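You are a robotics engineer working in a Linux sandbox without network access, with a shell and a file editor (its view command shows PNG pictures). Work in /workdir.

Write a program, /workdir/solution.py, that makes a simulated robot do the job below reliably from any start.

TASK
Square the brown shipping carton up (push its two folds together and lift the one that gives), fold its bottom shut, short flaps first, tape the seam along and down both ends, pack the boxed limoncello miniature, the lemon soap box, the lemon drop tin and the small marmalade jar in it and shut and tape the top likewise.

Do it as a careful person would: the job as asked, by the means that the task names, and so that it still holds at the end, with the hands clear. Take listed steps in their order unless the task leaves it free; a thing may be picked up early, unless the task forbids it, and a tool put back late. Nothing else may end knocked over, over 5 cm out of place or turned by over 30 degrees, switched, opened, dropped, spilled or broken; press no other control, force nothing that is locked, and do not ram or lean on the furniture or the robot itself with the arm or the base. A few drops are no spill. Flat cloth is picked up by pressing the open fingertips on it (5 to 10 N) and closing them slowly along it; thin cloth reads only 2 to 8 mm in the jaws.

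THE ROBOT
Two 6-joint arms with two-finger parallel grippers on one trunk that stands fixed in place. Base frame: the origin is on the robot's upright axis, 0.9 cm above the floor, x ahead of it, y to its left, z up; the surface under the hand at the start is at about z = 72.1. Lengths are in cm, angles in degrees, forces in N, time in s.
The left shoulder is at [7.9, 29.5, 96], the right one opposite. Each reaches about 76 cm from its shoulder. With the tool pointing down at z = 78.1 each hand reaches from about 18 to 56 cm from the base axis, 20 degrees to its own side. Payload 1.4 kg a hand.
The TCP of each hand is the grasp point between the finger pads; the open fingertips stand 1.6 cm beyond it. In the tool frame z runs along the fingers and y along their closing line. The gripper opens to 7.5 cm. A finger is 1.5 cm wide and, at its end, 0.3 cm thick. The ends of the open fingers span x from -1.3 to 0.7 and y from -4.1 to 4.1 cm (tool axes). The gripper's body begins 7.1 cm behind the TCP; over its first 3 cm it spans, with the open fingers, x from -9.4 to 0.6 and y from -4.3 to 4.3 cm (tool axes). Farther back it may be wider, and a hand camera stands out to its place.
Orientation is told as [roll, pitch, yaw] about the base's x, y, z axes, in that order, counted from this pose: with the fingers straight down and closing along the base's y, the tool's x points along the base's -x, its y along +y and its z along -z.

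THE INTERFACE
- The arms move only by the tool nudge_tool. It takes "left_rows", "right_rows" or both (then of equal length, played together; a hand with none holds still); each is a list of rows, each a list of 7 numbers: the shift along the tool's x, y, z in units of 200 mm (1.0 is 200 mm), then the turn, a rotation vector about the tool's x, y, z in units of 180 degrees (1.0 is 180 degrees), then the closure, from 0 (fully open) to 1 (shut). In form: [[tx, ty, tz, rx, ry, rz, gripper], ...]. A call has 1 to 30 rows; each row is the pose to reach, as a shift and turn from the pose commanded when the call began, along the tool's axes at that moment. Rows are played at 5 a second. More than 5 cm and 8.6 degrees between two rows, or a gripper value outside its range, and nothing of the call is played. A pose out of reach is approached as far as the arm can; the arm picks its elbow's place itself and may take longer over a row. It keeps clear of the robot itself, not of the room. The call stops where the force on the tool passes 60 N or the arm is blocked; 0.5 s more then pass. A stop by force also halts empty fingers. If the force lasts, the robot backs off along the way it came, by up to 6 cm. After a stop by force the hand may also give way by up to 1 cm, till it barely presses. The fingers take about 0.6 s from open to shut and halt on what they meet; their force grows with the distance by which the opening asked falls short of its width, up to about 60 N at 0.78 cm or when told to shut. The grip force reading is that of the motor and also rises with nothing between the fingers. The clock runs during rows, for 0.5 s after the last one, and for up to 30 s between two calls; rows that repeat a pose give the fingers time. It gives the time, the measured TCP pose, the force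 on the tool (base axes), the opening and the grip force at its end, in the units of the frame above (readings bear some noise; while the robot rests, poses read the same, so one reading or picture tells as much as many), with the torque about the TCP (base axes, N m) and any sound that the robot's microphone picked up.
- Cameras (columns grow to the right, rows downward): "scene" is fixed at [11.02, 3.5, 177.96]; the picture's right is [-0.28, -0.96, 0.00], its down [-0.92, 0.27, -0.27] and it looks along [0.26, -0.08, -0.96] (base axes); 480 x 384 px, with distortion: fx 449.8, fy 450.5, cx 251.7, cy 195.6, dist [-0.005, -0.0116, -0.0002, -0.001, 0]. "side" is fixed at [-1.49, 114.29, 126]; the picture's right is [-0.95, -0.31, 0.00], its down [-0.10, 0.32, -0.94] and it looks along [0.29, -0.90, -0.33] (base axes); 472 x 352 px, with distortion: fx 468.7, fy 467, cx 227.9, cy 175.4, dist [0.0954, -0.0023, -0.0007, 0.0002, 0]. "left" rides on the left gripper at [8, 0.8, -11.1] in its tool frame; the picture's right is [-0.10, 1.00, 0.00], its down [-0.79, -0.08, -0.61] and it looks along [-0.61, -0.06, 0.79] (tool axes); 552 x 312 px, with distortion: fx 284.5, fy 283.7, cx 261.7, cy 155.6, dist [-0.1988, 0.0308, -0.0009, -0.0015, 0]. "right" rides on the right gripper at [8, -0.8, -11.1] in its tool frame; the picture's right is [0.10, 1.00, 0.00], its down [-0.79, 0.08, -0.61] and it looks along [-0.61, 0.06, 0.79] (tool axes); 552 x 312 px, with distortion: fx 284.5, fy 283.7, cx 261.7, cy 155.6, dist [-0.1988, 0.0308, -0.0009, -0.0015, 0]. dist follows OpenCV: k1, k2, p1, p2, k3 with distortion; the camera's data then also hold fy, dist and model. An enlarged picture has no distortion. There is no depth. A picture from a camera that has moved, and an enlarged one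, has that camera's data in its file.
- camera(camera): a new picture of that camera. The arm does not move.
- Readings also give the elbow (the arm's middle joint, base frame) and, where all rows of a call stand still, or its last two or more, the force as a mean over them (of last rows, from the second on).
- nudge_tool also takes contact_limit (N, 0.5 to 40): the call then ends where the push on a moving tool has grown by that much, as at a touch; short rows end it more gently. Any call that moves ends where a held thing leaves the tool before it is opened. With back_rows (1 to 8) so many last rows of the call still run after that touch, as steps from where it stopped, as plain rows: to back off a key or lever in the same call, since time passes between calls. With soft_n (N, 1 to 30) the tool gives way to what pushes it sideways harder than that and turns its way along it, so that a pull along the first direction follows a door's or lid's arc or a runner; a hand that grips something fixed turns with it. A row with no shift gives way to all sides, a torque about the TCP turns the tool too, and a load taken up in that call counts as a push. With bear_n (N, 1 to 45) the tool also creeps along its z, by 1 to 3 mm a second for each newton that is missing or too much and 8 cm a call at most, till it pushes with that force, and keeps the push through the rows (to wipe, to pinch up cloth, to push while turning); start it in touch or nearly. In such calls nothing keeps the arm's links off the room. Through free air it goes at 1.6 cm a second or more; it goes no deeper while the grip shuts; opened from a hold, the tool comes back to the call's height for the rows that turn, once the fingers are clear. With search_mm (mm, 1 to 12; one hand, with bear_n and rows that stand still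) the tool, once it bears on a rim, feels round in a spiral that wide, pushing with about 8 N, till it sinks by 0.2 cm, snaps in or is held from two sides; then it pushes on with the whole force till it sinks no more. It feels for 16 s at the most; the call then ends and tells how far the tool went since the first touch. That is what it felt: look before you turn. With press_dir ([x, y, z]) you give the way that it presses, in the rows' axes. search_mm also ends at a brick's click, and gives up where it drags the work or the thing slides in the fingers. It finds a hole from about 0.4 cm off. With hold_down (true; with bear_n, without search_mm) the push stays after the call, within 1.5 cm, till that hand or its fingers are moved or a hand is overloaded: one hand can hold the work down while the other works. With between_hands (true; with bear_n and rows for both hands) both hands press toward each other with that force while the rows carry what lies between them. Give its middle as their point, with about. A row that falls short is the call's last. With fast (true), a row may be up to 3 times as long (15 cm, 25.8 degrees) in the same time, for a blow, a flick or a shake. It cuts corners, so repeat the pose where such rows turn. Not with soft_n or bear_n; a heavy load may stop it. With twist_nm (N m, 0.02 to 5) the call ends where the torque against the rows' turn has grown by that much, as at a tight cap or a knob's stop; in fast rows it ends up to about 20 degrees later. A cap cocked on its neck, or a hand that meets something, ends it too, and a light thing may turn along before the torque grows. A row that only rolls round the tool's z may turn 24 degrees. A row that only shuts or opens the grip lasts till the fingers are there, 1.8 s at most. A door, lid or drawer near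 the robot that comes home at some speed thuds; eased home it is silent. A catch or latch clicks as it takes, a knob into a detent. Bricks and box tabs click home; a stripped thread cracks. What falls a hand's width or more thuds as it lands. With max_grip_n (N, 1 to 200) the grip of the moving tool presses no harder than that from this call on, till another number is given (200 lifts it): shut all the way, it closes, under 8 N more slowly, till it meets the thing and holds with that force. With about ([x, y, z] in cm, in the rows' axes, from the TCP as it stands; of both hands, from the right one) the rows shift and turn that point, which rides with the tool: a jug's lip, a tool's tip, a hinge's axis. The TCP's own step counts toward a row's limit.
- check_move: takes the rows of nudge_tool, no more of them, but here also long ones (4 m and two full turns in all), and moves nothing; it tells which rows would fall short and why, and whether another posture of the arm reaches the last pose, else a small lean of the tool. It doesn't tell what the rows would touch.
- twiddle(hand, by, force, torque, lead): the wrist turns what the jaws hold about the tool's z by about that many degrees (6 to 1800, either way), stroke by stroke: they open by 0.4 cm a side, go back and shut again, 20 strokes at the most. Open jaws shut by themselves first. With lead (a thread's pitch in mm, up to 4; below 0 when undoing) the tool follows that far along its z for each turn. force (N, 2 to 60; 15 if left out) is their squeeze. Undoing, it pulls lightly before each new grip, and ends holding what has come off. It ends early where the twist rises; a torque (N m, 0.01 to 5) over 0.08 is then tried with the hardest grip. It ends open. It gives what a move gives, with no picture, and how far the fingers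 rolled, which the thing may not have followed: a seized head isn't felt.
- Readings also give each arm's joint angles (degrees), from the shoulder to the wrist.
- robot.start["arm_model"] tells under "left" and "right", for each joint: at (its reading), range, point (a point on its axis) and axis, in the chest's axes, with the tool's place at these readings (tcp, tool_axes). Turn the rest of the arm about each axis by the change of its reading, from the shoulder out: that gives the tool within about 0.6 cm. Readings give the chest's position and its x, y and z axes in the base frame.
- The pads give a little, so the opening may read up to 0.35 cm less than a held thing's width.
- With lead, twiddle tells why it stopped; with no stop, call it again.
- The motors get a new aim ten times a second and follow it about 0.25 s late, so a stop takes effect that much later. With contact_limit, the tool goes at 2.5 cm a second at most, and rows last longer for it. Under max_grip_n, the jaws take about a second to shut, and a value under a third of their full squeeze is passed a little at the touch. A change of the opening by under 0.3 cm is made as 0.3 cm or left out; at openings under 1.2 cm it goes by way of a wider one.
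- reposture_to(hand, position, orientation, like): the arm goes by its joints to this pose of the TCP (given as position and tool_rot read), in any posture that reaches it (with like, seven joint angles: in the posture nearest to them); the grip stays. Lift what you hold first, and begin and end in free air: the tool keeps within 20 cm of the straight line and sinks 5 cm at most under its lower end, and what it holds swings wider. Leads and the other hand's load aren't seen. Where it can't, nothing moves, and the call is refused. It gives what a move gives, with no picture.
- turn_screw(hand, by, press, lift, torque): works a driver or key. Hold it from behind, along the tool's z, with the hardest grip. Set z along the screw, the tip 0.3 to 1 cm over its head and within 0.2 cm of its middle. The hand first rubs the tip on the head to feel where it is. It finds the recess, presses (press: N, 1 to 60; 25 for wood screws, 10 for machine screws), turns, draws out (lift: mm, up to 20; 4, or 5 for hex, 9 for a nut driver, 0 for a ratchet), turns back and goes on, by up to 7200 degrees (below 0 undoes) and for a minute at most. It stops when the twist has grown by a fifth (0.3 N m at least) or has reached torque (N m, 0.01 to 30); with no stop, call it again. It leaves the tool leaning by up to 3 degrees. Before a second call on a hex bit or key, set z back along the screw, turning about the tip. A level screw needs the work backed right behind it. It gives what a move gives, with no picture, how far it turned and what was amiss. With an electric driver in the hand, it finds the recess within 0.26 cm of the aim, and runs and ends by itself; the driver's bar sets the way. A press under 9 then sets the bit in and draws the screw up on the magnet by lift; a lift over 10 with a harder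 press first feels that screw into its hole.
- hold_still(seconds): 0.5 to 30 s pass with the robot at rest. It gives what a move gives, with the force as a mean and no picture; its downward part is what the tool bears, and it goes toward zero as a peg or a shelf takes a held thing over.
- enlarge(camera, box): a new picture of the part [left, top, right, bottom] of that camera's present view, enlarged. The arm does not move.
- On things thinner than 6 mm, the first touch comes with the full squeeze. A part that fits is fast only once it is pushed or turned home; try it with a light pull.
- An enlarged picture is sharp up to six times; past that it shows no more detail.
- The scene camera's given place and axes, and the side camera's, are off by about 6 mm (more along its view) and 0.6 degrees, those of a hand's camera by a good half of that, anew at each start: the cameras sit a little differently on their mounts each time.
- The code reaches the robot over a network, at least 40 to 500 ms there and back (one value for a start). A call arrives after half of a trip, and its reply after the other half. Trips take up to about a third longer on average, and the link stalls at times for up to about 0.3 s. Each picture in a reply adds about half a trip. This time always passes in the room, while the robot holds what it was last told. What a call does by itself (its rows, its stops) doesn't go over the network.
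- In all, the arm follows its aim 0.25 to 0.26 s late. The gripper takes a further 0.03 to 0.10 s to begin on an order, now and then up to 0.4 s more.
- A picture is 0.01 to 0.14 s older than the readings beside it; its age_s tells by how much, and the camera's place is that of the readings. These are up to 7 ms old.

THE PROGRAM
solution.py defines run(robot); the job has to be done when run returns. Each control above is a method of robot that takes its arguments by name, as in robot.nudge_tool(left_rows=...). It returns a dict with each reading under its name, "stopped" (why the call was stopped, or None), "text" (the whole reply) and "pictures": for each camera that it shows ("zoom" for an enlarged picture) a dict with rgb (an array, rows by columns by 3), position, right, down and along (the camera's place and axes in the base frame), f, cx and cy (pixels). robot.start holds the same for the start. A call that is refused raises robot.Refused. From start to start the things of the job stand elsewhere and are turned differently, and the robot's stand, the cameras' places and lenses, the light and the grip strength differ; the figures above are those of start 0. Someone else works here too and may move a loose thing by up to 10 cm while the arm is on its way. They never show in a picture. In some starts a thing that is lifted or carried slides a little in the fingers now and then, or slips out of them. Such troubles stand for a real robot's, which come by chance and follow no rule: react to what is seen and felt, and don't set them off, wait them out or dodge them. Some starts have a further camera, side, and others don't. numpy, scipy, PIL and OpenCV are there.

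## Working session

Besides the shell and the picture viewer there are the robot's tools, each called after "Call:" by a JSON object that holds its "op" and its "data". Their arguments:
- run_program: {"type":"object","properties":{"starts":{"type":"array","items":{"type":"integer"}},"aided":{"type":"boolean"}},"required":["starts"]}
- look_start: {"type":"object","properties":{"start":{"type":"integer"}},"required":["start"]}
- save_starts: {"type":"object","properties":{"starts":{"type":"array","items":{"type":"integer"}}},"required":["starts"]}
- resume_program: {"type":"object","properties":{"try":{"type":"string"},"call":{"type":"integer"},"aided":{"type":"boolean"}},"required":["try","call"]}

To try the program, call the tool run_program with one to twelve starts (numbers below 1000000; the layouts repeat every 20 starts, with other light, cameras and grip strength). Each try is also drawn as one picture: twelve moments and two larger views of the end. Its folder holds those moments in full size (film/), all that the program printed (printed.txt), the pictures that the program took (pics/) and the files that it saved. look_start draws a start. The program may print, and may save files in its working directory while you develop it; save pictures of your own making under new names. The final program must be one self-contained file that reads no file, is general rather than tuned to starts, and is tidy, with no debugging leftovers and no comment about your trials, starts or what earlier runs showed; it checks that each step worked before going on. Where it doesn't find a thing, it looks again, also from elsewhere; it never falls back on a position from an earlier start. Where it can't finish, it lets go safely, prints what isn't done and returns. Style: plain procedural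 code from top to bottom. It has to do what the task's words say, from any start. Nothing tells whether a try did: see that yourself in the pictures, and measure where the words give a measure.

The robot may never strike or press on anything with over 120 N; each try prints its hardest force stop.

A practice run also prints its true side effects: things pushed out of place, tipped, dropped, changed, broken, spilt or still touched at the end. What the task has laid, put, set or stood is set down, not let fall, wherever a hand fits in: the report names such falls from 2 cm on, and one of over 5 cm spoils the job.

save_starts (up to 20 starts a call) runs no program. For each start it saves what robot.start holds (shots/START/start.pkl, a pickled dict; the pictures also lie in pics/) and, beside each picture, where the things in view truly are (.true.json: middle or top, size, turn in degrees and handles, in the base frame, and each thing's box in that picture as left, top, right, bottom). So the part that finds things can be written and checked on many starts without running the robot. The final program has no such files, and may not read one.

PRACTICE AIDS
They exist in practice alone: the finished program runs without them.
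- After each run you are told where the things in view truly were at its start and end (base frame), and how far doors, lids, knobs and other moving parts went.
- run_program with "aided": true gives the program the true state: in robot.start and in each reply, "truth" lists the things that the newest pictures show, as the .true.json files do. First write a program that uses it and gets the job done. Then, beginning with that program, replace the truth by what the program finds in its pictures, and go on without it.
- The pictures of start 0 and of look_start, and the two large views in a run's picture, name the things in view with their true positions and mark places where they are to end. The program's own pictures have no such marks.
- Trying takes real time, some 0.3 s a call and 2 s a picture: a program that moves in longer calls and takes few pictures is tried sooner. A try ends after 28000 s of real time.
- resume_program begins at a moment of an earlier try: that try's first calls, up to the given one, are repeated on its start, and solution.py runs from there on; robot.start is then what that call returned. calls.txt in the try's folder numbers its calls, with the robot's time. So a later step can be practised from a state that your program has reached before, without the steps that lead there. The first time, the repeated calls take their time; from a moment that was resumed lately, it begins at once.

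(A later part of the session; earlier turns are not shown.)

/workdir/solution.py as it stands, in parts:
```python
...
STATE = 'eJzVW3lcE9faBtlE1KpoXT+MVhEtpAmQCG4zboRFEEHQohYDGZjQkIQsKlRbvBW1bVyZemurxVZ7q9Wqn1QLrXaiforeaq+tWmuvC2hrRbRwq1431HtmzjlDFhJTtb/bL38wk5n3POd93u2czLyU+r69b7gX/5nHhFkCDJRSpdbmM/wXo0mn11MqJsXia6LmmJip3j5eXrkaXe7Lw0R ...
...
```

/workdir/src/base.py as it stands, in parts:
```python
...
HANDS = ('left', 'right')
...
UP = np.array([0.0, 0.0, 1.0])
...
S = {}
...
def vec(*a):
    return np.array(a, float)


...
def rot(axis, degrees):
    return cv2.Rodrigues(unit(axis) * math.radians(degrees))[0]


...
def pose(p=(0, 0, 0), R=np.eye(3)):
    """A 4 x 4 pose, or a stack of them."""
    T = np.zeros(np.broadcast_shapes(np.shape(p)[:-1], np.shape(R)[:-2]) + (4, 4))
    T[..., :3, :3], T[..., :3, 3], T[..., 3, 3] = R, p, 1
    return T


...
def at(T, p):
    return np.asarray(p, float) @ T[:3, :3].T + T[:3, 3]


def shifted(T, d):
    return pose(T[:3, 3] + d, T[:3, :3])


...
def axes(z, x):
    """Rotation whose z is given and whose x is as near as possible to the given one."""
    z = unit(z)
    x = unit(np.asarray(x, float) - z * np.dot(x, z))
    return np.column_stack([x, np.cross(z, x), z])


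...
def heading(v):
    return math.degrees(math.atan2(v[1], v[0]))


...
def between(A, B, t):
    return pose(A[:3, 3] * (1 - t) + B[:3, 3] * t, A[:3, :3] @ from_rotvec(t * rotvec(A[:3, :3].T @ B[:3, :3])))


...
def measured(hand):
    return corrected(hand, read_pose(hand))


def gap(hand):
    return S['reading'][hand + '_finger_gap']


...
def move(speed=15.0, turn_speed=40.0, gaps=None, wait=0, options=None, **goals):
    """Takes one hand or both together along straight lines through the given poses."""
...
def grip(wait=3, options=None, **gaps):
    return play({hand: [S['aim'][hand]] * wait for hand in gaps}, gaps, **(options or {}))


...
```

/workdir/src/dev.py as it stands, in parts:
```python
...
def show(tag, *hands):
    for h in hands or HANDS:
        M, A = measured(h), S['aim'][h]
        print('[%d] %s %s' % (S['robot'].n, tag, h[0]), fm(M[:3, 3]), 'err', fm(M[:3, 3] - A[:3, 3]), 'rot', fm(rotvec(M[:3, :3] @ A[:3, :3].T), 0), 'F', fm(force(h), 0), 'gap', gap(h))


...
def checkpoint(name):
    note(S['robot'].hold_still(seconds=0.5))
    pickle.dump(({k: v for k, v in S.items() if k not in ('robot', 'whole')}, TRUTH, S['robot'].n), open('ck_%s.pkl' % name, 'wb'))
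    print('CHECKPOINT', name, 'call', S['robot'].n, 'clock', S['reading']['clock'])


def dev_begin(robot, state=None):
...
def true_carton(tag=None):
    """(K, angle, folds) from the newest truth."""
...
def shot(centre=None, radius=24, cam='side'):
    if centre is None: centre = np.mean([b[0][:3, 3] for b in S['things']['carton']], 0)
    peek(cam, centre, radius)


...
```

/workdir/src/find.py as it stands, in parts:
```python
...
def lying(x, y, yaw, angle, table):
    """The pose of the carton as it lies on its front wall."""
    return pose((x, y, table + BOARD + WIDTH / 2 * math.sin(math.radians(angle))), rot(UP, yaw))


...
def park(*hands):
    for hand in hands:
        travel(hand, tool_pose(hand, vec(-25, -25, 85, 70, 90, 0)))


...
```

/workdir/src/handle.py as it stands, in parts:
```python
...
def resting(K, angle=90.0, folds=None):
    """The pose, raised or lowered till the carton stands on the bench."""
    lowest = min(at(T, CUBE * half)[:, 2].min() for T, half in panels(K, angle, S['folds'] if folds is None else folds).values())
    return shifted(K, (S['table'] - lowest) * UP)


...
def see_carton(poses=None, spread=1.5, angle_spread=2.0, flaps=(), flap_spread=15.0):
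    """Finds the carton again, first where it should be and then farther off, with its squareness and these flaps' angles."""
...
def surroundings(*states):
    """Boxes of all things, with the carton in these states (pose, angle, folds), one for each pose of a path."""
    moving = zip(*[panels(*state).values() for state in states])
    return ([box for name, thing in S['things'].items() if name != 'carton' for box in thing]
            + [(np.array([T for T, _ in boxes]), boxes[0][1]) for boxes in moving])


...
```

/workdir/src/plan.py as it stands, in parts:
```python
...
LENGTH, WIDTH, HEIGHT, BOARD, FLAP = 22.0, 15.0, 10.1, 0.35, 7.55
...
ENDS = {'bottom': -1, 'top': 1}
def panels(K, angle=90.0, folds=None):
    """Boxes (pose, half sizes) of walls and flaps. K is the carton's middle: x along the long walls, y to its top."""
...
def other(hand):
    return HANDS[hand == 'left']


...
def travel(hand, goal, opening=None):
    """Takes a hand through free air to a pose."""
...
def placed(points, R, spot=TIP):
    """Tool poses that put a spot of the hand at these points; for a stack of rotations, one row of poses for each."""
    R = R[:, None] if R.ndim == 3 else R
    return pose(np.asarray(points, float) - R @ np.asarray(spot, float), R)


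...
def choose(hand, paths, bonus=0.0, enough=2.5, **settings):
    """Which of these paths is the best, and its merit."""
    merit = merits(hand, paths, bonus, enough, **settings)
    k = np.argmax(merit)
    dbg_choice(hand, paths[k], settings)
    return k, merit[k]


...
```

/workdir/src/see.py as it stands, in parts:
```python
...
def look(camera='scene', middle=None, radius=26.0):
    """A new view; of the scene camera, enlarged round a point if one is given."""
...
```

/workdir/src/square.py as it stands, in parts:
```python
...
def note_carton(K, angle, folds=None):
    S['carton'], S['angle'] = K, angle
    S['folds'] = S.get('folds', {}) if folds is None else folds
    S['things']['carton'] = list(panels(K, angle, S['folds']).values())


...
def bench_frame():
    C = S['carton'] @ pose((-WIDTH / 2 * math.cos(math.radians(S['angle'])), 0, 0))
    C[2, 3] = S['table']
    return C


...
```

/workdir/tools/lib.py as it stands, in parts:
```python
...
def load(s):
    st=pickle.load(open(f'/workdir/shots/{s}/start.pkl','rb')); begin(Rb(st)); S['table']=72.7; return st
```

```bash
cd /workdir; cat src/find.py src/square.py src/handle.py
```

```text
# ---------------------------------------------------------------- finding the flat carton, and calibration on it

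FLAT_ANGLE = 2.0


def lying(x, y, yaw, angle, table):
    """The pose of the carton as it lies on its front wall."""
    return pose((x, y, table + BOARD + WIDTH / 2 * math.sin(math.radians(angle))), rot(UP, yaw))


def bench_colour(view):
    """Warmth of the bare bench top in this view."""
    near = (np.abs(MAP[..., :2] - (52, -15)) < (20, 35)).all(-1) & (from_above(view, view['hidden'], S['table'], 1) == 0)
    counts, steps = np.histogram(from_above(view, view['warmth'], S['table'])[near], 40, (-0.4, 0.4))
    return steps[np.argmax(ndimage.gaussian_filter1d(counts * 1.0, 1.5))] + 0.01


def find_flat_carton(view):
    """Pose of the flat carton, the bench height by its size, and how well it fits."""
    z = S['table'] + 1
    seen = from_above(view, view['hidden'], z, 1) == 0
    warmth = from_above(view, view['warmth'], z) - bench_colour(view)
    light = from_above(view, view['light'], z) - np.percentile(view['light'], 75)
    card = np.where((warmth > 0.3) & (warmth < 1.1) & (light > -0.6), 1.0, -1.0) * seen
    tries = []
    for yaw in range(0, 180, 4):
        inner, outer = stamp(yaw, (-18.5, -12.5), (18.5, 12.5)), stamp(yaw, (-22.5, -16.5), (22.5, 16.5))
        merit = mean_over(card, 2.0 * (inner > 0) - (outer > 0))
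        tries.append((merit.max(), yaw, *MAP[np.unravel_index(merit.argmax(), merit.shape)][:2]))
    _, yaw, x, y = max(tries)
    print_of = [np.std(warmth[seen & (np.linalg.norm(MAP - vec(x, y, 0) - s * 7 * toward(yaw), axis=-1) < 6)]) for s in (1, -1)]
    yaw = wrap(yaw + 180 * (print_of[1] > print_of[0]))
    found, share, _ = fit_edges(lambda v: (list(panels(lying(*v[:3], FLAT_ANGLE, v[3]), FLAT_ANGLE).values()), [view['pose']]),
                                (x, y, yaw, S['table']), (1, 1, 3, 1), [view], (10, 3, 2))
    return lying(*found[:3], FLAT_ANGLE, found[3]), found[3], share


def fingertip_pixels(views):
    """Where the tips of the open fingers show in the views of one hand: (point of the tool, pixel) pairs."""
    light, pairs = np.median([v['light'] for v in views], 0), []
    for side in (1, -1):
        tip = vec(0.7, 3.87 * side, 1.6)
        corner = project(views[0], tip, views[0]['given'])[0].astype(int) - 32
        patch = light[corner[1]:corner[1] + 75, corner[0]:corner[0] + 64]
        dark, bright = np.percentile(patch[50:], 10), np.median(patch[:25])
        labels, count = ndimage.label(patch < (dark + bright) / 2)
        rows, columns = np.nonzero(labels == 1 + np.argmax(np.bincount(labels[-1], minlength=2)[1:]))
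        if bright - dark > 0.3 and len(rows) and rows.min() > 1:
            pairs.append((tip, corner + vec(columns[rows <= rows.min() + 1].mean(), rows.min() - 0.5)))
    return pairs


def viewpoints(hand, target, count):
    """Clear hand poses, as unlike each other as may be, from which the hand's camera sees a point."""
    q = np.random.default_rng(0).uniform((-40, -30, 35, -75, 30, -105), (85, 80, 150, 78, 150, 105), (250000, 6))
    T = tool_pose(hand, q)
    sight = target - T[:, :3, 3] - T[:, :3, :3] @ vec(8, 0, -11.1)
    far = np.linalg.norm(sight, axis=1)
    good = ((T[:, :3, :3] @ unit((-0.5, 0, 0.87)) * sight).sum(1) > 0.99 * far) & (far > 25) & (far < 36) & (-sight[:, 2] > 0.6 * far)
    q, T = q[good], T[good]
    q = q[(clearance(hand, T, FULL_GAP)[1] > 5) & (np.abs(solve_arm(hand, T)[0] - q).max(1) < 1)]
    if len(q) < count:
        raise Failed('the %s hand gets no view of the carton' % hand)
    picks = [np.argmin(q[:, 5])]
    while len(picks) < count:
        picks.append(np.argmax(np.linalg.norm((q[:, None] - q[picks]) / q.std(0), axis=2).min(1)))
    return tool_pose(hand, q[sorted(picks, key=lambda i: q[i, 5])])


def small_move(v):
    return pose(v[:3], from_rotvec(v[3:6]))


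def adjust(K, views, reaches):
    """Finds joint offsets, camera mounts and bench height from views of the flat carton; gives the carton's pose."""
    boxes, fixes = list(panels(K, FLAT_ANGLE).values()), []
    for view in views:
        view['pose'] = camera_pose(view)
        x, share, information = fit_edges(lambda v: (boxes, [view['pose'] @ small_move(v)]), np.zeros(6), (1.5, 1.5, 1.5, 4, 4, 4),
                                          [view], reaches)
        if share > 0.5:
            fixes.append((view, inv(view['pose'] @ small_move(x)) @ K, np.linalg.cholesky(information).T))
    if any(sum(view['owner'] == hand for view, _, _ in fixes) < 3 for hand in HANDS):
        raise Failed('the hand cameras do not show the carton well')
    own = {hand: [view for view in views if view['owner'] == hand] for hand in HANDS}
    tips = [(own[hand][0], *pair) for hand in HANDS for pair in fingertip_pixels(own[hand])]
    guess = np.r_[K[:2, 3], heading(K[:3, 0]), S['table'], np.zeros(30)]
    spread = np.r_[2, 2, 3, 2, np.tile((0.7, 0.8, 0.9, 2.5, 2.5, 2.5), 2), np.tile((0.3, 0.3, 0.45, 0.35, 0.35, 0.35), 3) * np.repeat((1, 1, 1.6), 6)]

    def take(x):
        S['offsets'] = {'left': x[4:10], 'right': x[10:16]}
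        S['mounts'] = {'left': small_move(x[16:]), 'right': small_move(x[22:]), 'scene': small_move(x[28:])}
        S['table'] = x[3]
        return lying(*x[:3], FLAT_ANGLE, x[3])

    def misfit(x):
        back, parts = inv(take(x)), [(x - guess) / spread]
        for view, carton_seen, weight in fixes:
            miss = carton_seen @ back @ camera_pose(view)
            parts.append(weight @ np.r_[miss[:3, 3], rotvec(miss[:3, :3])])
        for view, tip, pixel in tips:
            parts.append(project(view, tip, view['given'] @ S['mounts'][view['owner']])[0] - pixel)
        return np.concatenate(parts)

    found = optimize.least_squares(misfit, guess, loss='soft_l1', f_scale=2, x_scale=spread, max_nfev=15)
    if S.get('verbose'):
        print('   calibrated on', len(fixes), 'of', len(views), 'tips', len(tips), 'cost %.0f' % found.cost, 'table %.2f' % found.x[3], np.round(found.x[4:16], 1))
    return take(found.x)


def park(*hands):
    for hand in hands:
        travel(hand, tool_pose(hand, vec(-25, -25, 85, 70, 90, 0)))


def calibrate(K):
    """Looks at the flat carton from many postures, to learn where the hands and cameras truly are."""
    views = []
    for hand in HANDS:
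        for T in viewpoints(hand, K[:3, 3], 9):
            travel(hand, T, FULL_GAP)
            note(S['robot'].hold_still(seconds=0.5))
            views.append(look(hand))
        park(hand)
    views.append(look('scene', K[:3, 3]))
    for reaches in ((45, 20, 8, 3, 2), (6, 3, 2, 2)):
        K = adjust(K, views, reaches)
    S['aim'] = {hand: corrected(hand, S['sent'][hand]) for hand in HANDS}
    return K, views
# ---------------------------------------------------------------- squaring the carton

def note_carton(K, angle, folds=None):
    S['carton'], S['angle'] = K, angle
    S['folds'] = S.get('folds', {}) if folds is None else folds
    S['things']['carton'] = list(panels(K, angle, S['folds']).values())


def see_lying(angle, angle_spread, spread=1.5):
    """Finds the carton again as it lies on its front wall; gives the frame of that wall's middle on the bench."""
    wall = bench_frame()
    view = look('scene', S['carton'][:3, 3], 30)

    def carton(v):
        return lying(*(vec(*v[:2], 0) + WIDTH / 2 * math.cos(math.radians(v[3])) * toward(v[2]))[:2], v[2], v[3], S['table'])

    found, share, _ = fit_edges(lambda v: (list(panels(carton(v), v[3]).values()), [view['pose']]),
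                                (*wall[:2, 3], heading(wall[:3, 0]), angle), (spread, spread, 4 * spread, angle_spread), [view], (45, 20, 8, 3, 2))
    if S.get('verbose'):
        print('   lying', np.round(carton(found)[:3, 3], 1), np.round(found[2:], 1), 'share %.2f' % share)
    note_carton(carton(found), found[3])
    return bench_frame()


def bench_frame():
    C = S['carton'] @ pose((-WIDTH / 2 * math.cos(math.radians(S['angle'])), 0, 0))
    C[2, 3] = S['table']
    return C


def feel_bench(hand, T, spot):
    """Lowers a fingertip from just above the bench on to it; how much higher than thought it stands there."""
    move(speed=6, **{hand: shifted(T, 0.8 * UP)})
    move(speed=2, wait=2, **{hand: pressing(hand, shifted(T, -0.2 * UP), (-2 * UP, spot))})
    return at(measured(hand), spot)[2] - S['table']


def pin_lower_flap():
    """Slips a fingertip of the left hand between the two layers and presses the lower flap on the bench."""
    C, spot = bench_frame(), TIP + (0, -4, 0)
    edge = -HEIGHT / 2 - FLAP
    turns = slanted(heading(C[:3, 1]) - np.arange(0, 51, 10), (44, 48, 52, 56), [-90])
    R = turns[choose('left', placed(at(C, [(2, edge - 1.5, 0), (2, edge + 2, 0.4)]), turns, spot), enough=1.5, opening=FULL_GAP,
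                     touching=True, bonus=2 * turns[:, :, 2] @ C[:3, 1])[0]]

    def tip_at(y, z):
        return placed(at(C, (2, edge + y, z)), R, spot)

    travel('left', tip_at(-1.5, 4), FULL_GAP)
    rise = feel_bench('left', tip_at(-1.5, 0), spot)
    dbg('table', 'left', spot, C)
    move(left=[tip_at(-1.5, rise + 1), tip_at(-0.6, rise + 0.8)], speed=2, wait=1)
    dbg('up', 'left', spot, C)
    rise -= at(measured('left'), spot)[2] - S['table'] - rise - 0.8
    move(left=[tip_at(0.6, rise + 0.75)], speed=1.5)
    dbg('in', 'left', spot, C); look('left')
    move(left=[tip_at(2.6, rise + 0.15)], speed=1.5)
    dbg('in', 'left', spot, C); look('left')
    move(left=pressing('left', measured('left'), (-6 * UP, spot)), speed=3, wait=1)
    dbg('press', 'left', spot, C); look('left')


def fold_lifter(C, points):
    """The turn of the right hand with which its lower finger goes under the raised fold, and that finger's tip."""
    spot = TIP + (0, -3.9, 0)
    turns = slanted(heading(-C[:3, 0]) + np.arange(-30, 11, 10), (34, 40, 46), (-105, -90, -75, -60))
    face = turns[:, :, 1] @ C[:3, :3]
    return turns[choose('right', placed(at(C, points), turns, spot), enough=1.5, opening=FULL_GAP, touching=True,
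                        bonus=face[:, 2] - 3 * np.abs(face[:, 1]))[0]], spot


def fold_place(angle, reach=WIDTH):
    return vec(LENGTH / 2 + reach * math.cos(math.radians(angle)), 0, reach * math.sin(math.radians(angle)))


def lift_fold():
    """With the lower flap pinned, lifts the raised fold so that the creases start to give."""
    C = see_lying(FLAT_ANGLE, 0.1)
    R, spot = fold_lifter(C, [(27.5, -3, 0), (23, -3, 7)])

    def tip_at(x, z):
        return placed(at(C, (x, -3, z)), R, spot)

    travel('right', tip_at(27.5, 4), FULL_GAP)
    rise = feel_bench('right', tip_at(27.5, 0), spot)
    move(right=[tip_at(27.3, rise), tip_at(25, rise)], speed=2)
    dbg('under', 'right', spot, C)
    move(right=[tip_at(24.7, rise + 2), tip_at(24, rise + 5)], speed=3, wait=1)
    dbg('lifted', 'right', spot, C); shot(); true_carton('lifted')
    move(right=[tip_at(25.5, rise + 1), tip_at(28, rise + 1)], speed=4)
    there = measured('left')
    move(left=[there, shifted(there, -2.5 * C[:3, 1] + 0.5 * UP), shifted(there, -4 * C[:3, 1] + 5 * UP)], speed=5)


def push_folds(goal=85):
    """The left hand stands against the left fold while the right one pushes the other fold toward it and up."""
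    C = bench_frame()
    turns = slanted(heading(C[:3, 0]) + np.arange(0, 61, 10), (20, 25, 30, 35, 40), range(30, 106, 15))
    face = turns[:, :, 1] @ C[:3, :3]
    face *= np.sign(face[:, :1])
    P = placed(at(C, [(-12.3, 0, 5), (-12.3, 0, 0)]), turns)
    stop = P[choose('left', P, enough=1.5, opening=0.1, touching=True, bonus=-3 * np.abs(face[:, 2] - 0.3) - 2 * np.abs(face[:, 1]))[0]]
    travel('left', stop[0], 0.1)
    move(left=[stop[1], pressing('left', stop[1], (-5 * UP, TIP))], speed=5)
    R, spot = fold_lifter(C, [(27.5, 0, 1), fold_place(goal, 13.5)])
    move(right=[placed(at(C, p), R, spot) for p in ((28, 0, 0.6), (23, 0, 0.6))], speed=4)
    for p in [(21.5, 0, 0.8), (20, 0, 1.5), (18.5, 0, 3), (17.5, 0, 6), (16.5, 0, 9), fold_place(70, 13) - (2, 0, 0), fold_place(goal, 13) - (2, 0, 0)]:
        move(right=placed(at(C, p), R, spot), speed=3)
        dbg('', 'left', TIP, C, end=' '); dbg('', 'right', spot, C, end=' '); true_carton('')
    shot()
    move(right=[placed(at(C, p), R, spot) for p in (fold_place(60, 13), fold_place(30, 14), (27, 0, 4))], speed=6)
    move(left=[stop[1], shifted(stop[0], -2 * C[:3, 0])])
# ---------------------------------------------------------------- turning the carton and folding its flaps

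SHORT, LONG = ('left', 'right'), ('front', 'back')


def resting(K, angle=90.0, folds=None):
    """The pose, raised or lowered till the carton stands on the bench."""
    lowest = min(at(T, CUBE * half)[:, 2].min() for T, half in panels(K, angle, S['folds'] if folds is None else folds).values())
    return shifted(K, (S['table'] - lowest) * UP)


def fit_carton(K, views, spread, angle_spread, flaps, flap_spread):
    """How well the carton fits the views when it stands near this pose, and its state (pose, angle, folds) then."""
    def state(v):
        folds = {**S['folds'], **dict(zip(flaps, v[4:]))}
        return resting(shifted(turned(K, K[:3, 3], UP, v[2]), (*v[:2], 0)), v[3], folds), v[3], folds

    found, share, _ = fit_edges(lambda v: (list(panels(*state(v)).values()), [view['pose'] for view in views]),
                                [0, 0, 0, S['angle']] + [S['folds'].get(flap, 0) for flap in flaps],
                                [spread, spread, 4 * spread, angle_spread] + [flap_spread] * len(flaps), views, (45, 20, 8, 3, 2))
    return share, state(found)


def see_carton(poses=None, spread=1.5, angle_spread=2.0, flaps=(), flap_spread=15.0):
    """Finds the carton again, first where it should be and then farther off, with its squareness and these flaps' angles."""
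    poses, dice, best = poses or [S['carton']], np.random.default_rng(0), (0, None)
    views = [look('scene', poses[0][:3, 3], 26)]
    for wide in np.linspace(0, 1, 25) ** 0.5:
        for K in poses:
            K = shifted(turned(K, K[:3, 3], UP, 35 * wide * dice.normal()), 7 * wide * dice.normal(size=3))
            best = max(best, fit_carton(K, views, spread + 2 * wide, angle_spread + 8 * wide, flaps, flap_spread), key=lambda fit: fit[0])
        if best[0] > 0.6:
            break
    if best[0] < 0.4:
        raise Failed('the carton is not to be seen')
    note_carton(*best[1])
    if S.get('verbose'):
        print('   seen', fm(S['carton'][:3, 3]), 'az %.0f' % heading(S['carton'][:3, 0]), fm([S['angle']] + [S['folds'][f] for f in flaps]), 'share %.2f wide %.1f' % (best[0], wide))
    return S['carton']


def carton_is_at(K):
    """Whether the scene camera shows the carton in about this pose."""
    view = look('scene', K[:3, 3], 26)
    share = fit_edges(lambda v: (list(panels(K @ small_move(v), v[6], S['folds']).values()), [view['pose']]),
                      [0] * 6 + [90], (0.7, 0.7, 0.7, 2.5, 2.5, 2.5, 3), [view], (16, 6, 3, 2))[1]
    print('%.2f' % share, end=' ')
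    return share > 0.45


def surroundings(*states):
    """Boxes of all things, with the carton in these states (pose, angle, folds), one for each pose of a path."""
    moving = zip(*[panels(*state).values() for state in states])
    return ([box for name, thing in S['things'].items() if name != 'carton' for box in thing]
            + [(np.array([T for T, _ in boxes]), boxes[0][1]) for boxes in moving])


def turn_over(goal):
    """Both hands clasp the carton by its end walls, lift it, turn it and set it down in another pose."""
    K, goal, opening = S['carton'], resting(goal), 6.0
    way = [shifted(resting(between(K, goal, t)), -0.3 * UP) for t in np.linspace(0, 1, 8)]
    paths, bonus, inward = {}, {}, {}
    for hand in HANDS:
        inward[hand] = -SIDE[hand] * np.sign(K[1, 0]) * vec(1, 0, 0)
        turns = np.concatenate([slanted(range(0, 360, 10), range(0, 26, 5), [0]), slanted(range(0, 360, 10), range(0, 46, 5), [180])])
        turns = axes(-inward[hand], (0, 1, 0)) @ turns @ rot(UP, 180)
        paths[hand] = np.array(way) @ placed([-inward[hand] * (LENGTH / 2 + BOARD)], turns)
        bonus[hand] = turns[:, :, 2] @ inward[hand]
    paths = choose_pair(paths, bonus, opening=opening, touching=True, boxes=surroundings(*[(T, 90, S['folds']) for T in way]))

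    def clasp(k, squeeze, off=0.0):
        push = {hand: way[k][:3, :3] @ inward[hand] for hand in HANDS}
        return {hand: pressing(hand, shifted(paths[hand][k], -off * push[hand]), (squeeze * push[hand], TIP)) for hand in HANDS}

    for hand, T in clasp(0, 0, 2.5).items():
        travel(hand, T, opening)
    move(speed=4, **clasp(0, 0))
    move(speed=6, **clasp(0, 7))
    for k in range(1, len(way)):
        move(speed=10, turn_speed=25, **clasp(k, 7))
        if not carton_is_at(way[k]):
            break
    move(speed=5, **clasp(k, 0, 3.5))
    see_carton(poses=[resting(pose(way[k][:3, 3], T[:3, :3])) for T in (goal, K)], angle_spread=4)
    return S['carton'][2, :3] @ goal[2, :3] > 0.9


def flap_point(flap, angle, along, radius, off=0.3):
    """A point just off the outer face of a flap that stands at this angle."""
    return at(panels(S['carton'], S['angle'], {flap: angle})[flap][0], (along, ENDS[flap[1]] * (radius - FLAP / 2), -BOARD / 2 - off))
```

```bash
cd /workdir; cat src/dev.py exp/e10.py exp/e12.py exp/g2.py; cat tools/build.py tools/dry.py tools/last.py tools/film.py
```

```text
# ---------------------------------------------------------------- development aids
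import pickle, time, os
np.set_printoptions(precision=2, suppress=True, linewidth=200)
TRUTH = {}


class Spy:
    def __init__(self, robot):
        self.r = robot; self.start = robot.start; self.Refused = robot.Refused; self.n = 0; self.log = []
        self.keep(robot.start)
    def keep(self, reply):
        for t in reply.get('truth') or []:
            TRUTH[t['name'].replace('brown shipping ', '')] = dict(t, call=self.n)
    def __getattr__(self, name):
        def call(**k):
            self.n += 1
            reply = getattr(self.r, name)(**k)
            self.keep(reply)
            if 'left_position' in reply and 'aim' in S:
                self.log.append((self.n, {k: v for k, v in reply.items() if k not in ('pictures', 'text')}, dict(S['aim'])))
                if len(self.log) % 5 == 0: pickle.dump(self.log, open('log.pkl', 'wb'))
            if name in ('nudge_tool', 'hold_still', 'reposture_to'):
                extra = [l for l in reply['text'].split('\n') if not l.startswith(('clock', 'left_', 'right_', 'chest', 'left joints', 'right joints'))]
                if extra: print('   [%d]' % self.n, ' | '.join(extra))
            return reply
        return call


def show(tag, *hands):
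    for h in hands or HANDS:
        M, A = measured(h), S['aim'][h]
        print('[%d] %s %s' % (S['robot'].n, tag, h[0]), fm(M[:3, 3]), 'err', fm(M[:3, 3] - A[:3, 3]), 'rot', fm(rotvec(M[:3, :3] @ A[:3, :3].T), 0), 'F', fm(force(h), 0), 'gap', gap(h))


def raw_project(c, P):
    d = np.asarray(P, float) - c['position']
    z = d @ c['along']
    return vec(c['cx'] + c['f'] * (d @ c['right']) / z, c['cy'] + c['f'] * (d @ c['down']) / z), z


def peek(cam, centre, radius):
    c = S['cams'][cam]
    (u, v), z = raw_project(c, centre)
    h, w = c['shape']
    a = min(c['f'] * radius / z, w / 2); b = a * h / w
    u = np.clip(u, a, w - a); v = np.clip(v, b, h - b)
    return S['robot'].enlarge(camera=cam, box=[int(u - a), int(v - b), int(u + a), int(v + b)])['pictures']['zoom']


def tstate(tag='', gun=False):
    n = S['robot'].n
    out = []
    for k, t in TRUTH.items():
        if t['call'] != n: continue
        if k == 'carton' or (gun and k == 'blue tape gun'): out.append('%s %s yaw %g tilt %s' % (k, fm(t['centre']), t.get('yaw'), t.get('tilt')))
        elif 'now' in t and abs(t['now']) > 1.0 and k not in ('carton back wall',): out.append('%s=%g' % (''.join(w[0] if i else w[:2] for i, w in enumerate(k.split()[1:3])), t['now']))
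    print('[%d] %s truth:' % (n, tag), '; '.join(out))


def checkpoint(name):
    note(S['robot'].hold_still(seconds=0.5))
    pickle.dump(({k: v for k, v in S.items() if k not in ('robot', 'whole')}, TRUTH, S['robot'].n), open('ck_%s.pkl' % name, 'wb'))
    print('CHECKPOINT', name, 'call', S['robot'].n, 'clock', S['reading']['clock'])


def dev_begin(robot, state=None):
    spy = Spy(robot)
    if state and robot.start['clock'] > 0:
        import base64, zlib
        s, t, n = pickle.loads(zlib.decompress(base64.b64decode(state)))
        S.clear(); S.update(s); TRUTH.update(t); spy.n = n; S['robot'] = spy
        note(robot.start)
    else:
        begin(spy)
        S['cams'] = {k: dict({a: b for a, b in p.items() if a != 'rgb'}, shape=p['rgb'].shape[:2]) for k, p in robot.start['pictures'].items()}
    return spy


def carton0():
    t = TRUTH['carton']
    return pose([t['centre'][0], t['centre'][1], t['foot_top_z'][0]], rot(UP, t['yaw']))


def tip(p, R, off=(0, 0, 1.6)):
    return pose(np.asarray(p, float) - R @ np.asarray(off, float), R)


def chk(hand, Ts):
    r = [solve_arm(hand, T) for T in (Ts if isinstance(Ts, list) else [Ts])]
    k = int(np.argmin([a[1] for a in r]))
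    if r[k][1] < 3: print('!! reach', hand, k, r[k][0], round(r[k][1], 1))
    return Ts


def fm(v, n=1):
    return '(' + ' '.join('%.*f' % (n, a) for a in np.ravel(v)) + ')'


def lean(d, t):
    return unit(d) * math.sin(math.radians(t)) - UP * math.cos(math.radians(t))



ROLLER = vec(10.6, -6.15, 2.9)


def gun0():
    t = TRUTH['blue tape gun']
    return pose([t['centre'][0], t['centre'][1], t['foot_top_z'][0]], rot(UP, t['yaw'])) @ pose((3.8, 0.93, 0))


def gun_at(p, u, th):
    X = -UP * math.cos(math.radians(th)) - u * math.sin(math.radians(th))
    R = axes(np.cross(UP, u), X)
    return pose(p - R @ ROLLER, R)


def true_carton(tag=None):
    """(K, angle, folds) from the newest truth."""
    n = max(t['call'] for k, t in TRUTH.items() if k.startswith('carton ') and 'now' in t)
    seen = {k: t for k, t in TRUTH.items() if t['call'] == n and k.startswith('carton') and 'centre' in t and 'leaflet' not in k}
    folds = {tuple(k.split()[1:3]): t['now'] for k, t in TRUTH.items() if k.endswith('flap')}
    key = lambda k: 'front' if k == 'carton' else k.split()[1] if k.endswith('wall') else tuple(k.split()[1:3])
    def res(x):
        P = panels(pose(x[:3], from_rotvec(x[3:6])), x[6], folds); r = []
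        for k, t in seen.items():
            r += list(P[key(k)][0][:3, 3] - t['centre'])
            if k.endswith('flap'): r += list(8 * (P[key(k)][0][:3, 0] * ENDS[key(k)[1]] - t['axis']))
            if k.endswith('wall'): r += [x[6] - (180 - t['now'] if 'back' in k else t['now'])]
        return np.array(r)
    c = np.mean([t['centre'] for t in seen.values()], 0); best = None
    for R in Rotation.create_group('O'):
        s = optimize.least_squares(res, np.r_[c, np.degrees(R.as_rotvec()), 60], max_nfev=40)
        if best is None or s.cost < best.cost: best = s
        if best.cost < 0.3: break
    x = best.x; K = pose(x[:3], from_rotvec(x[3:6]))
    if 'carton' not in S: S['things']['carton'] = list(panels(K, x[6], folds).values())
    if tag is not None:
        print('[%d] %s carton' % (S['robot'].n, tag), fm(x[:3]), 'e az %.0f z %.2f' % (heading(K[:3, 0]), K[2, 0]), 'fz %.2f nz %.2f' % (K[2, 1], K[2, 2]), 'ang %.1f' % x[6], 'cost %.2f' % best.cost if best.cost > .3 else '',
              ' '.join('%s%s=%.0f' % (key(k)[0][0], key(k)[1][0], t['now']) for k, t in seen.items() if k.endswith('flap') and abs(t['now']) > 1))
    return K, x[6], folds


def shot(centre=None, radius=24, cam='side'):
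    if centre is None: centre = np.mean([b[0][:3, 3] for b in S['things']['carton']], 0)
    peek(cam, centre, radius)


def true_things():
    S['table'] = TRUTH['carton']['foot_top_z'][0] if 'carton' in TRUTH else TRUTH['carton left wall']['centre'][2] - 0.8
    for k, t in TRUTH.items():
        if 'size' in t and 'centre' in t and k != 'carton': S['things'][k] = [(pose(t['centre'], rot(UP, t['yaw'])), np.array(t['size']) / 2)]
    S['verbose'] = True


def dbg(tag, hand, spot=TIP, C=np.eye(4), end='\n'):
    print(tag, hand[0], fm(at(inv(C) @ measured(hand), spot), 2 if tag else 1) + fm(force(hand), 0), end=end)


def dbg_choice(hand, path, settings):
    if S.get('verbose'):
        room, free = clearance(hand, path, **settings)
        print('   choose', hand[0], 'free %.1f room %.0f' % (free.min(), room.min()), 'z', fm(path[-1, :3, 2], 2), 'q', fm(solve_arm(hand, path[-1])[0], 0))
#use base plan see find square dev
def run(robot):
    robot=dev_begin(robot,STATE); S['whole']=look(); note_carton(S['carton'],2); C=see_lying(2,0.1)
    e=C[:3,0]
    turns = slanted(heading(C[:3, 0]) + np.arange(0, 31, 10), (30,35), range(-30, 31, 15))
    face = turns[:, :, 1] @ C[:3, :3]
    P = placed(at(C, [(-11.8, -1, 5), (-11.8, -1, 0)]), turns)
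    stop = P[choose('left', P, enough=1, opening=6, touching=True, bonus=-10 * np.abs(face[:, 2]) - 5 * np.abs(face[:, 0]))[0]]
    travel('left', stop[0], 6)
    move(left=[stop[1], pressing('left', stop[1], (-5 * UP, TIP))], speed=5)
    turns = slanted(heading(-C[:3, 0]) + np.arange(-30, 1, 10), (35, 40,45,50,55,60), range(-30, 31, 15))
    face = turns[:, :, 1] @ C[:3, :3]
    P = placed(at(C, [(27.5, 0, 5), (27.5, 0, 0),fold_place(90)]), turns)
    R = turns[choose('right', P, enough=1, opening=6, touching=True, bonus=-10 * np.abs(face[:, 2]) - 5 * np.abs(face[:, 0])+turns[:,2,2])[0]]
    travel('right',placed(at(C,(27.5,-1,3)),R),6)
    move(right=[placed(at(C,p),R) for p in ((27.5,-1,0.1),(24,-1,0.1))],speed=3)
    for a,F in ((2,23),(12,23),(22,20),(35,15),(50,11),(65,9),(80,7)):
        move(left=pressing('left',stop[1],(-10*UP+0.9*F*e,TIP)),right=pressing('right',placed(at(C,fold_place(a)-(1,1,0.5)),R),(-F*e,TIP)),speed=4,wait=2)
    shot()
    move(right=[placed(at(C,p),R) for p in (fold_place(45,16),fold_place(20,17))],speed=6); true_carton('free')
    move(left=[stop[1],shifted(stop[0],-2*e+5*UP)])
    C=see_lying(28,10)
    S['R']=R; checkpoint('open')
    turns=slanted(heading(C[:3,1])-np.arange(0,51,10),(40,45,50,55,60),range(-90,91,15))
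    RL=turns[choose('left',placed(at(C,[(2,-15,3),(2,-11.3,0.4)]),turns),enough=1.5,opening=0.1,touching=True)[0]]
    travel('left',placed(at(C,(2,-15,3)),RL),0.1)
    move(left=[placed(at(C,p),RL) for p in ((2,-14,1.5),(2,-11.3,1.5))],speed=4)
    move(left=pressing('left',placed(at(C,(2,-11.3,0.3)),RL),(-12*UP,TIP)),speed=4); true_carton('pinned')
    move(right=[placed(at(C,p),R) for p in ((28,-2,1),(24,-2,1))],speed=6); shot()
    def to(*angles,r=13):
        move(right=[placed(at(C,fold_place(a,r)-(0,2,0)),R) for a in angles],speed=8,wait=2)
    to(20,40,60,80,95); dbg('', 'right', TIP, C, end=' '); true_carton('95'); to(70,50,30); true_carton('free')
    to(50,70,95); note(robot.hold_still(seconds=20)); true_carton('95 held'); to(70,50,30); true_carton('free'); note(robot.hold_still(seconds=20)); true_carton('later')
    checkpoint('pinned'); to(50,70,95)
    for a in (120,140,150):
        to(*range(a-45,a+1,15)); dbg('', 'right', TIP, C, end=' '); true_carton(str(a)); shot(); to(*range(a-15,a-76,-15)); true_carton('free')
    checkpoint('over')
#use base plan see find square handle dev
def run(robot):
    robot=dev_begin(robot,STATE); S['whole']=look()
    C=bench_frame(); note_carton(lying(*at(C,(0,1,0))[:2],heading(C[:3,0])+3,90,S['table']),90)
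    T=measured('left'); move(left=[T,shifted(T,1.5*UP-3*C[:3,1]),shifted(T,5*UP-5*C[:3,1])],speed=6)
    K=see_carton()
    goal=pose((44,-17,0),rot(UP,-90)@rot((1,0,0),-90))
    any(turn_over(goal) for _ in range(6)); true_carton('stood'); checkpoint('stood')
def run(robot):
    robot=dev_begin(robot,STATE)
    H=S['H']; u=toward(160); com=at(inv(H),(-1,-0.5,2.5))
    RL=axes(lean(vec(0.6,-1,0),30),vec(-0.2,1,0))
    L=lambda z: eased('left',tip((47,-5,z),RL))
    move(left=[L(85),L(74.5),pressing('left',L(74.5),(-8*UP,TIP))],gaps={'left':7.5},wait=2); show('hold','left')
    def A(s,z,th,w=4.7): return pressing('right',gun_at(vec(52,-30,73.1+1.2+z)+u*s,u,th)@H,(UP*4.7,com),(UP*(w-4.7),at(inv(H),ROLLER)))
    def rep(t):
        G=measured('right')@inv(H)
        print(t,'roller',fm(at(G,ROLLER)),'axis',fm(G[:3,2],2),'F',fm(force('right')))
    move(right=A(0,3,45),wait=3); rep('above')
    move(right=A(0,0,45,2),speed=3,wait=3); rep('on')
    move(right=A(0,0,45,-6),speed=3,wait=8); rep('pressed'); robot.camera(camera='left')
    for s in (3,6,10):
        move(right=A(s,0,45,-6),speed=3,wait=3); rep(s)
    move(right=A(11,4,45),speed=3,wait=3); rep('lift');robot.camera(camera='left'); peek('scene',vec(50,-27,75),18)
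    u=toward(130)
    def A(s,z,th,w=4.7): return pressing('right',gun_at(vec(43,-34,73.1+1.2+z)+u*s,u,th)@H,(UP*4.7,com),(UP*(w-4.7),at(inv(H),ROLLER)))
    for th in (0,-10,-20,-30,-40):
        for az in (100,130,160,190): print(th,az,fm(solve_arm('right',gun_at(vec(43,-33,74.3),toward(az),th)@H)[1]),end='; ')
"""build.py exp/x.py [checkpoint.pkl]: solution.py = library + experiment"""
import sys,base64,zlib,re
exp=open(sys.argv[1]).read()
m=re.match(r'#use (.*)',exp)
parts=m.group(1).split() if m else ['base','dev']
out=''.join(open(f'/workdir/src/{p}.py').read()+'\n' for p in parts)
state=repr(base64.b64encode(zlib.compress(open(sys.argv[2],'rb').read())).decode()) if len(sys.argv)>2 else 'None'
out+=f'STATE = {state}\n'+exp
compile(out,'solution.py','exec')
open('/workdir/solution.py','w').write(out)
"""dry.py START: plays solution.py against an ideal stand-in robot to catch reach errors and typos."""
import sys,pickle,runpy,json,glob,numpy as np,os
s=int(sys.argv[1]); G=runpy.run_path('/workdir/solution.py'); G=G['run'].__globals__
st=pickle.load(open(f'/workdir/shots/{s}/start.pkl','rb'))
st['truth']=[t for f in glob.glob(f'/workdir/shots/{s}/pics/*.true.json') for t in json.load(open(f))['things']]
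def reply():
    r=dict(st);r['truth']=[];r['text']='clock'
    for h in ('left','right'):
        T=G['S']['sent'][h]; r[h+'_position']=list(T[:3,3]); r[h+'_tool_rot']=list(G['Rotation'].from_matrix(T[:3,:3]@G['FINGERS_DOWN']).as_euler('xyz',degrees=True)); r[h+'_finger_gap']=G['S']['gap'][h]
    return r
class R:
    start=st
    class Refused(Exception):pass
    def __getattr__(self,n):
        def c(**k):
            r=reply(); r['pictures']=dict(st['pictures'],zoom=st['pictures']['scene']); return r
        return c
if G.get('STATE'):
    import base64,zlib
    R.start=dict(pickle.loads(zlib.decompress(base64.b64decode(G['STATE'])))[0]['reading'])
os.chdir('/tmp'); G['adjust']=lambda K,*a:K; G['fit_edges']=lambda m,g,*a:(np.array(g,float),1,None); G['true_carton']=lambda *a:(G['S']['carton'],90,G['S']['folds'])
if len(sys.argv)<3: G['print']=lambda *a,**k:None
G['run'](R()); print('dry ok')
import sys,glob
sys.path.insert(0,'/workdir/tools');from mont import mont
d=sorted(glob.glob('/workdir/runs/*'),key=lambda s:int(s.split('/')[-1].split('_')[0]))[-1]
cols=int(sys.argv[1]) if len(sys.argv)>1 else 4
sc=float(sys.argv[2]) if len(sys.argv)>2 else 1
fs=[f for f in sorted(glob.glob(d+'/pics/*.png')) if '/000_' not in f]
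if len(sys.argv)>3: fs=eval('fs['+sys.argv[3]+']')
if fs: mont(fs,'/workdir/view/a.png',cols,sc)
print(d,len(fs))
import sys,glob
sys.path.insert(0,'/workdir/tools');from mont import mont
d=sorted(glob.glob('/workdir/runs/*'),key=lambda s:int(s.split('/')[-1].split('_')[0]))[-1] if len(sys.argv)<5 else glob.glob('/workdir/runs/%s*'%sys.argv[4])[0]
fs=eval('sorted(glob.glob(d+"/film/*"))['+sys.argv[3]+']')
mont(fs,'/workdir/view/a.png',int(sys.argv[1]),float(sys.argv[2]))
```

View /workdir/start0/pics/000_side.png

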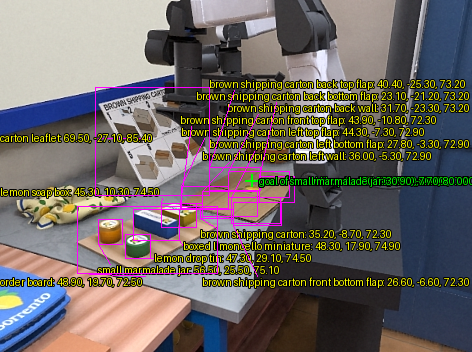

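```bash
cd /workdir; python tools/film.py 4 0.8 '[-4:]' 025 2>/dev/null || python tools/film.py 4 0.8 '-4:' 025; ls runs/025_start15/film; cat shots/15/pics/000_scene.true.json | python -c "
import json,sys
for t in json.load(sys.stdin)['things']: print({k:v for k,v in t.items() if k!='box'})"; nproc
```

```text
00_169s.png
01_171s.png
02_181s.png
03_191s.png
04_202s.png
05_217s.png
06_231s.png
07_259s.png
08_283s.png
09_301s.png
10_317s.png
11_317s.png
{'name': 'brown shipping carton', 'centre': [49.6, -11.7, 72.2], 'size': [22.0, 10.1, 0.4], 'yaw': -96.0, 'tilt': 0, 'foot_top_z': [72.0, 72.4]}
{'name': 'boxed limoncello miniature', 'centre': [62.2, 21.3, 74.7], 'size': [11.9, 3.9, 3.9], 'yaw': 172.0, 'tilt': 0, 'foot_top_z': [72.8, 76.7]}
{'name': 'brown shipping carton inside', 'top': [45.1, -11.2, 79.9], 'size': [20.8, 13.8], 'yaw': -96.0}
{'name': 'lemon soap box', 'centre': [63.9, 29.9, 74.3], 'size': [8.3, 5.2, 3.1], 'yaw': 172.0, 'tilt': 0, 'foot_top_z': [72.8, 75.9]}
{'name': 'lemon drop tin', 'centre': [64.5, 9.8, 74.2], 'size': [5.9, 5.9, 2.9], 'yaw': 169.0, 'tilt': 0, 'foot_top_z': [72.8, 75.7]}
{'name': 'small marmalade jar', 'centre': [55.7, 11.5, 74.8], 'size': [4.9, 4.9, 4.2], 'yaw': 169.0, 'tilt': 0, 'foot_top_z': [72.8, 76.9]}
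{'name': 'brown shipping carton front bottom flap', 'centre': [40.7, -10.8, 72.2], 'handles': [[38.1, -6.9, 72.2]], 'moves': 'turns', 'axis': [0.1, 0.99, 0.0], 'pivot': [44.5, -11.2, 72.2], 'now': 0.0, 'shut_open': [90.0, 0.0]}
{'name': 'brown shipping carton back bottom flap', 'centre': [39.2, -25.7, 73.1], 'handles': [[35.9, -28.9, 73.1]], 'moves': 'turns', 'axis': [-0.1, -0.99, 0.0], 'pivot': [43.0, -26.1, 73.1], 'now': 0.0, 'shut_open': [90.0, 0.0]}
{'name': 'brown shipping carton left bottom flap', 'centre': [41.5, -7.3, 72.8], 'handles': [[38.3, -9.4, 72.9]], 'moves': 'turns', 'axis': [-0.1, -0.99, 0.03], 'pivot': [45.3, -7.7, 72.8], 'now': 0.0, 'shut_open': [90.0, 0.0]}
{'name': 'brown shipping carton back wall', 'centre': [48.0, -26.6, 73.1], 'moves': 'turns', 'axis': [-0.99, 0.1, 0.0], 'pivot': [46.9, -37.5, 72.9], 'now': 178.0, 'shut_open': [90.0, 0.0]}
{'name': 'brown shipping carton left wall', 'centre': [49.9, -8.2, 72.8], 'moves': 'turns', 'axis': [-0.99, 0.1, 0.0], 'pivot': [49.2, -15.6, 72.9], 'now': 2.0, 'shut_open': [90.0, 0.0]}
{'name': 'terracotta tile', 'centre': [45.8, 64.3, 72.5], 'size': [9.7, 9.7, 0.9], 'yaw': -88.0, 'tilt': 0, 'foot_top_z': [72.0, 72.9]}
{'name': 'brown shipping carton front top flap', 'centre': [58.4, -12.6, 72.2], 'handles': [[61.4, -12.9, 72.2]], 'moves': 'turns', 'axis': [-0.1, -0.99, 0.0], 'pivot': [54.6, -12.2, 72.2], 'now': 0.0, 'shut_open': [90.0, 0.0]}
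{'name': 'brown shipping carton left top flap', 'centre': [58.4, -9.1, 72.8], 'handles': [[61.3, -9.4, 72.8]], 'moves': 'turns', 'axis': [0.1, 0.99, -0.03], 'pivot': [54.6, -8.7, 72.8], 'now': 0.0, 'shut_open': [90.0, 0.0]}
{'name': 'brown shipping carton back top flap', 'centre': [56.9, -27.5, 73.1], 'handles': [[59.8, -27.8, 73.1]], 'moves': 'turns', 'axis': [0.1, 0.99, 0.0], 'pivot': [53.1, -27.1, 73.1], 'now': 0.0, 'shut_open': [90.0, 0.0]}
{'name': 'folded blue t-shirt', 'centre': [65.2, 64.1, 77.2], 'size': [18.9, 22.9, 2.1], 'yaw': -87.0, 'tilt': 0, 'foot_top_z': [75.9, 78.4]}
2
```

View /workdir/view/a.png

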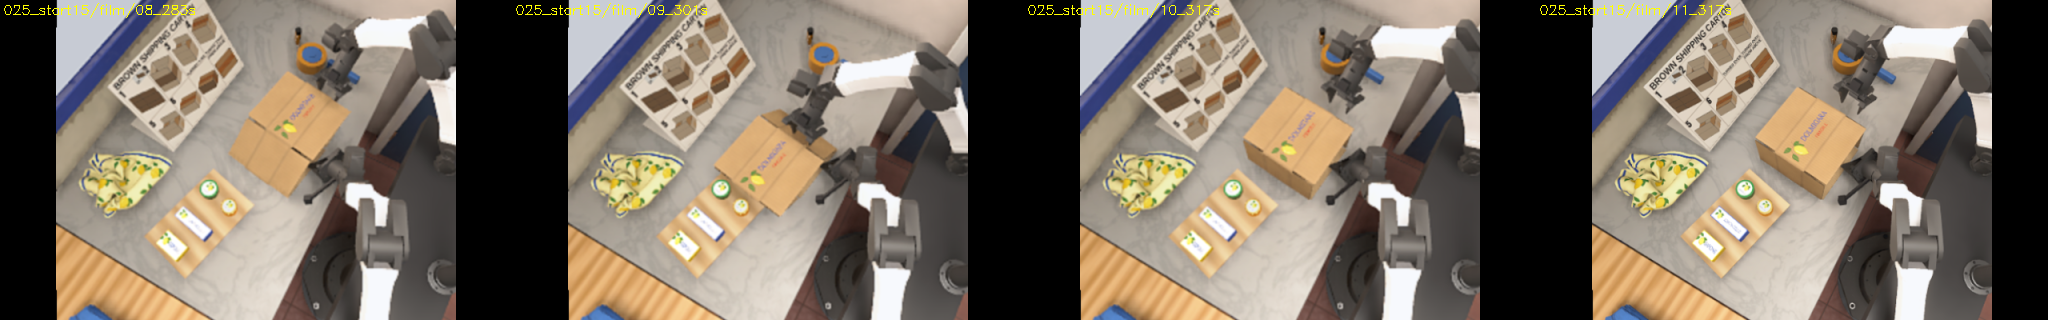

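```bash
cd /workdir; python - <<'E'
s=open('src/handle.py').read()
a=s.index('def turn_over'); b=s.index('def flap_point')
new='''def flap_grips(flap):
    """Tool poses, in the carton's frame, that take a flap by its faces, and the way out from it."""
    F, half = panels(np.eye(4), S['angle'], S['folds'])[flap]
    out = vec(0, ENDS[flap[1]], 0)
    return [(F @ placed(out * (FLAP / 2 - 3.2) + (along * half[0], 0, 0), rot(UP, slant) @ axes(-out, (side, 0, 0))), F[:3, :3] @ out,
             -abs(along) - abs(slant) / 60) for along in (-0.5, -0.25, 0, 0.25, 0.5) for slant in range(-40, 41, 10) for side in (1, -1)]


def carry_carton(goal, flaps, lift=0.0):
    """A hand takes the carton by one of these flaps and sets it down in another pose; tells whether it stands so."""
    K, goal, opening = S['carton'], resting(goal, S['angle']), 5.0
    way = [K] + [shifted(resting(between(K, goal, t), S['angle']), lift * UP) for t in np.linspace(0, 1, 9)] + [goal]
    boxes = surroundings(*[(T, S['angle'], S['folds']) for T in [K] + way + [goal]])
    grips = [g for flap in flaps for g in flap_grips(flap)]
    paths = np.array([[K @ shifted(G, 5 * out)] + [T @ G for T in way] + [goal @ shifted(G, 4.5 * out)] for G, out, _ in grips])
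    picks = {hand: choose(hand, paths, np.array([g[2] for g in grips]), 2, opening=opening, boxes=boxes, partner=False) for hand in HANDS}
    hand = max(HANDS, key=lambda h: picks[h][1])
    path = list(paths[picks[hand][0]])
    park(other(hand))
    travel(hand, path[0], opening)
    move(speed=6, **{hand: path[1]})
    grip(wait=5, **{hand: 0}); true_carton('gripped'); show('', hand)
    for T in path[2:-1]:
        move(speed=10, turn_speed=25, **{hand: T}); true_carton('%.2f' % gap(hand))
    shot()
    grip(**{hand: opening})
    move(speed=8, **{hand: path[-1]})
    note_carton(goal, S['angle'])
    park(hand)
    see_carton(poses=[goal, resting(pose(goal[:3, 3], K[:3, :3]))], angle_spread=4)
    return S['carton'][2, :3] @ goal[2, :3] > 0.9


'''
open('src/handle.py','w').write(s[:a]+new+s[b:])
E
cat > exp/e14.py <<'E'
#use base plan see find square handle dev
def run(robot):
    robot=dev_begin(robot,STATE); S['whole']=look()
    C=bench_frame(); note_carton(lying(*at(C,(0,1,0))[:2],heading(C[:3,0])+3,90,S['table']),90)
    T=measured('left'); move(left=[T,shifted(T,1.5*UP-3*C[:3,1]),shifted(T,5*UP-5*C[:3,1])],speed=6)
    K=see_carton()
    goal=pose((44,-17,0),rot(UP,-90)@rot((1,0,0),-90))
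    print(carry_carton(goal,[('back','bottom')],1.0)); true_carton('stood'); checkpoint('stood')
E
python tools/build.py exp/e14.py runs/025_start15/ck_over.pkl && python tools/dry.py 15 v | tail -20
```

```text
   seen (53.5 -13.6 79.2) az -96 (90.0) share 1.00 wide 0.0Traceback (most recent call last):
  File "/workdir/tools/dry.py", line 23, in <module>
    G['run'](R()); print('dry ok')
    ~~~~~~~~^^^^^
  File "/workdir/solution.py", line 1180, in run
    print(carry_carton(goal,[('back','bottom')],1.0)); true_carton('stood'); checkpoint('stood')
          ~~~~~~~~~~~~^^^^^^^^^^^^^^^^^^^^^^^^^^^^^^
  File "/workdir/solution.py", line 986, in carry_carton
    picks = {hand: choose(hand, paths, np.array([g[2] for g in grips]), 2, opening=opening, boxes=boxes, partner=False) for hand in HANDS}
                   ~~~~~~^^^^^^^^^^^^^^^^^^^^^^^^^^^^^^^^^^^^^^^^^^^^^^^^^^^^^^^^^^^^^^^^^^^^^^^^^^^^^^^^^^^^^^^^^^^^^^
  File "/workdir/solution.py", line 447, in choose
    merit = merits(hand, paths, bonus, enough, **settings)
  File "/workdir/solution.py", line 438, in merits
    raise Failed('the %s hand cannot reach %s' % (hand, np.round(paths[0, 0, :3, 3])))
<run_path>.Failed: the left hand cannot reach [ 38. -19.  87.]
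```

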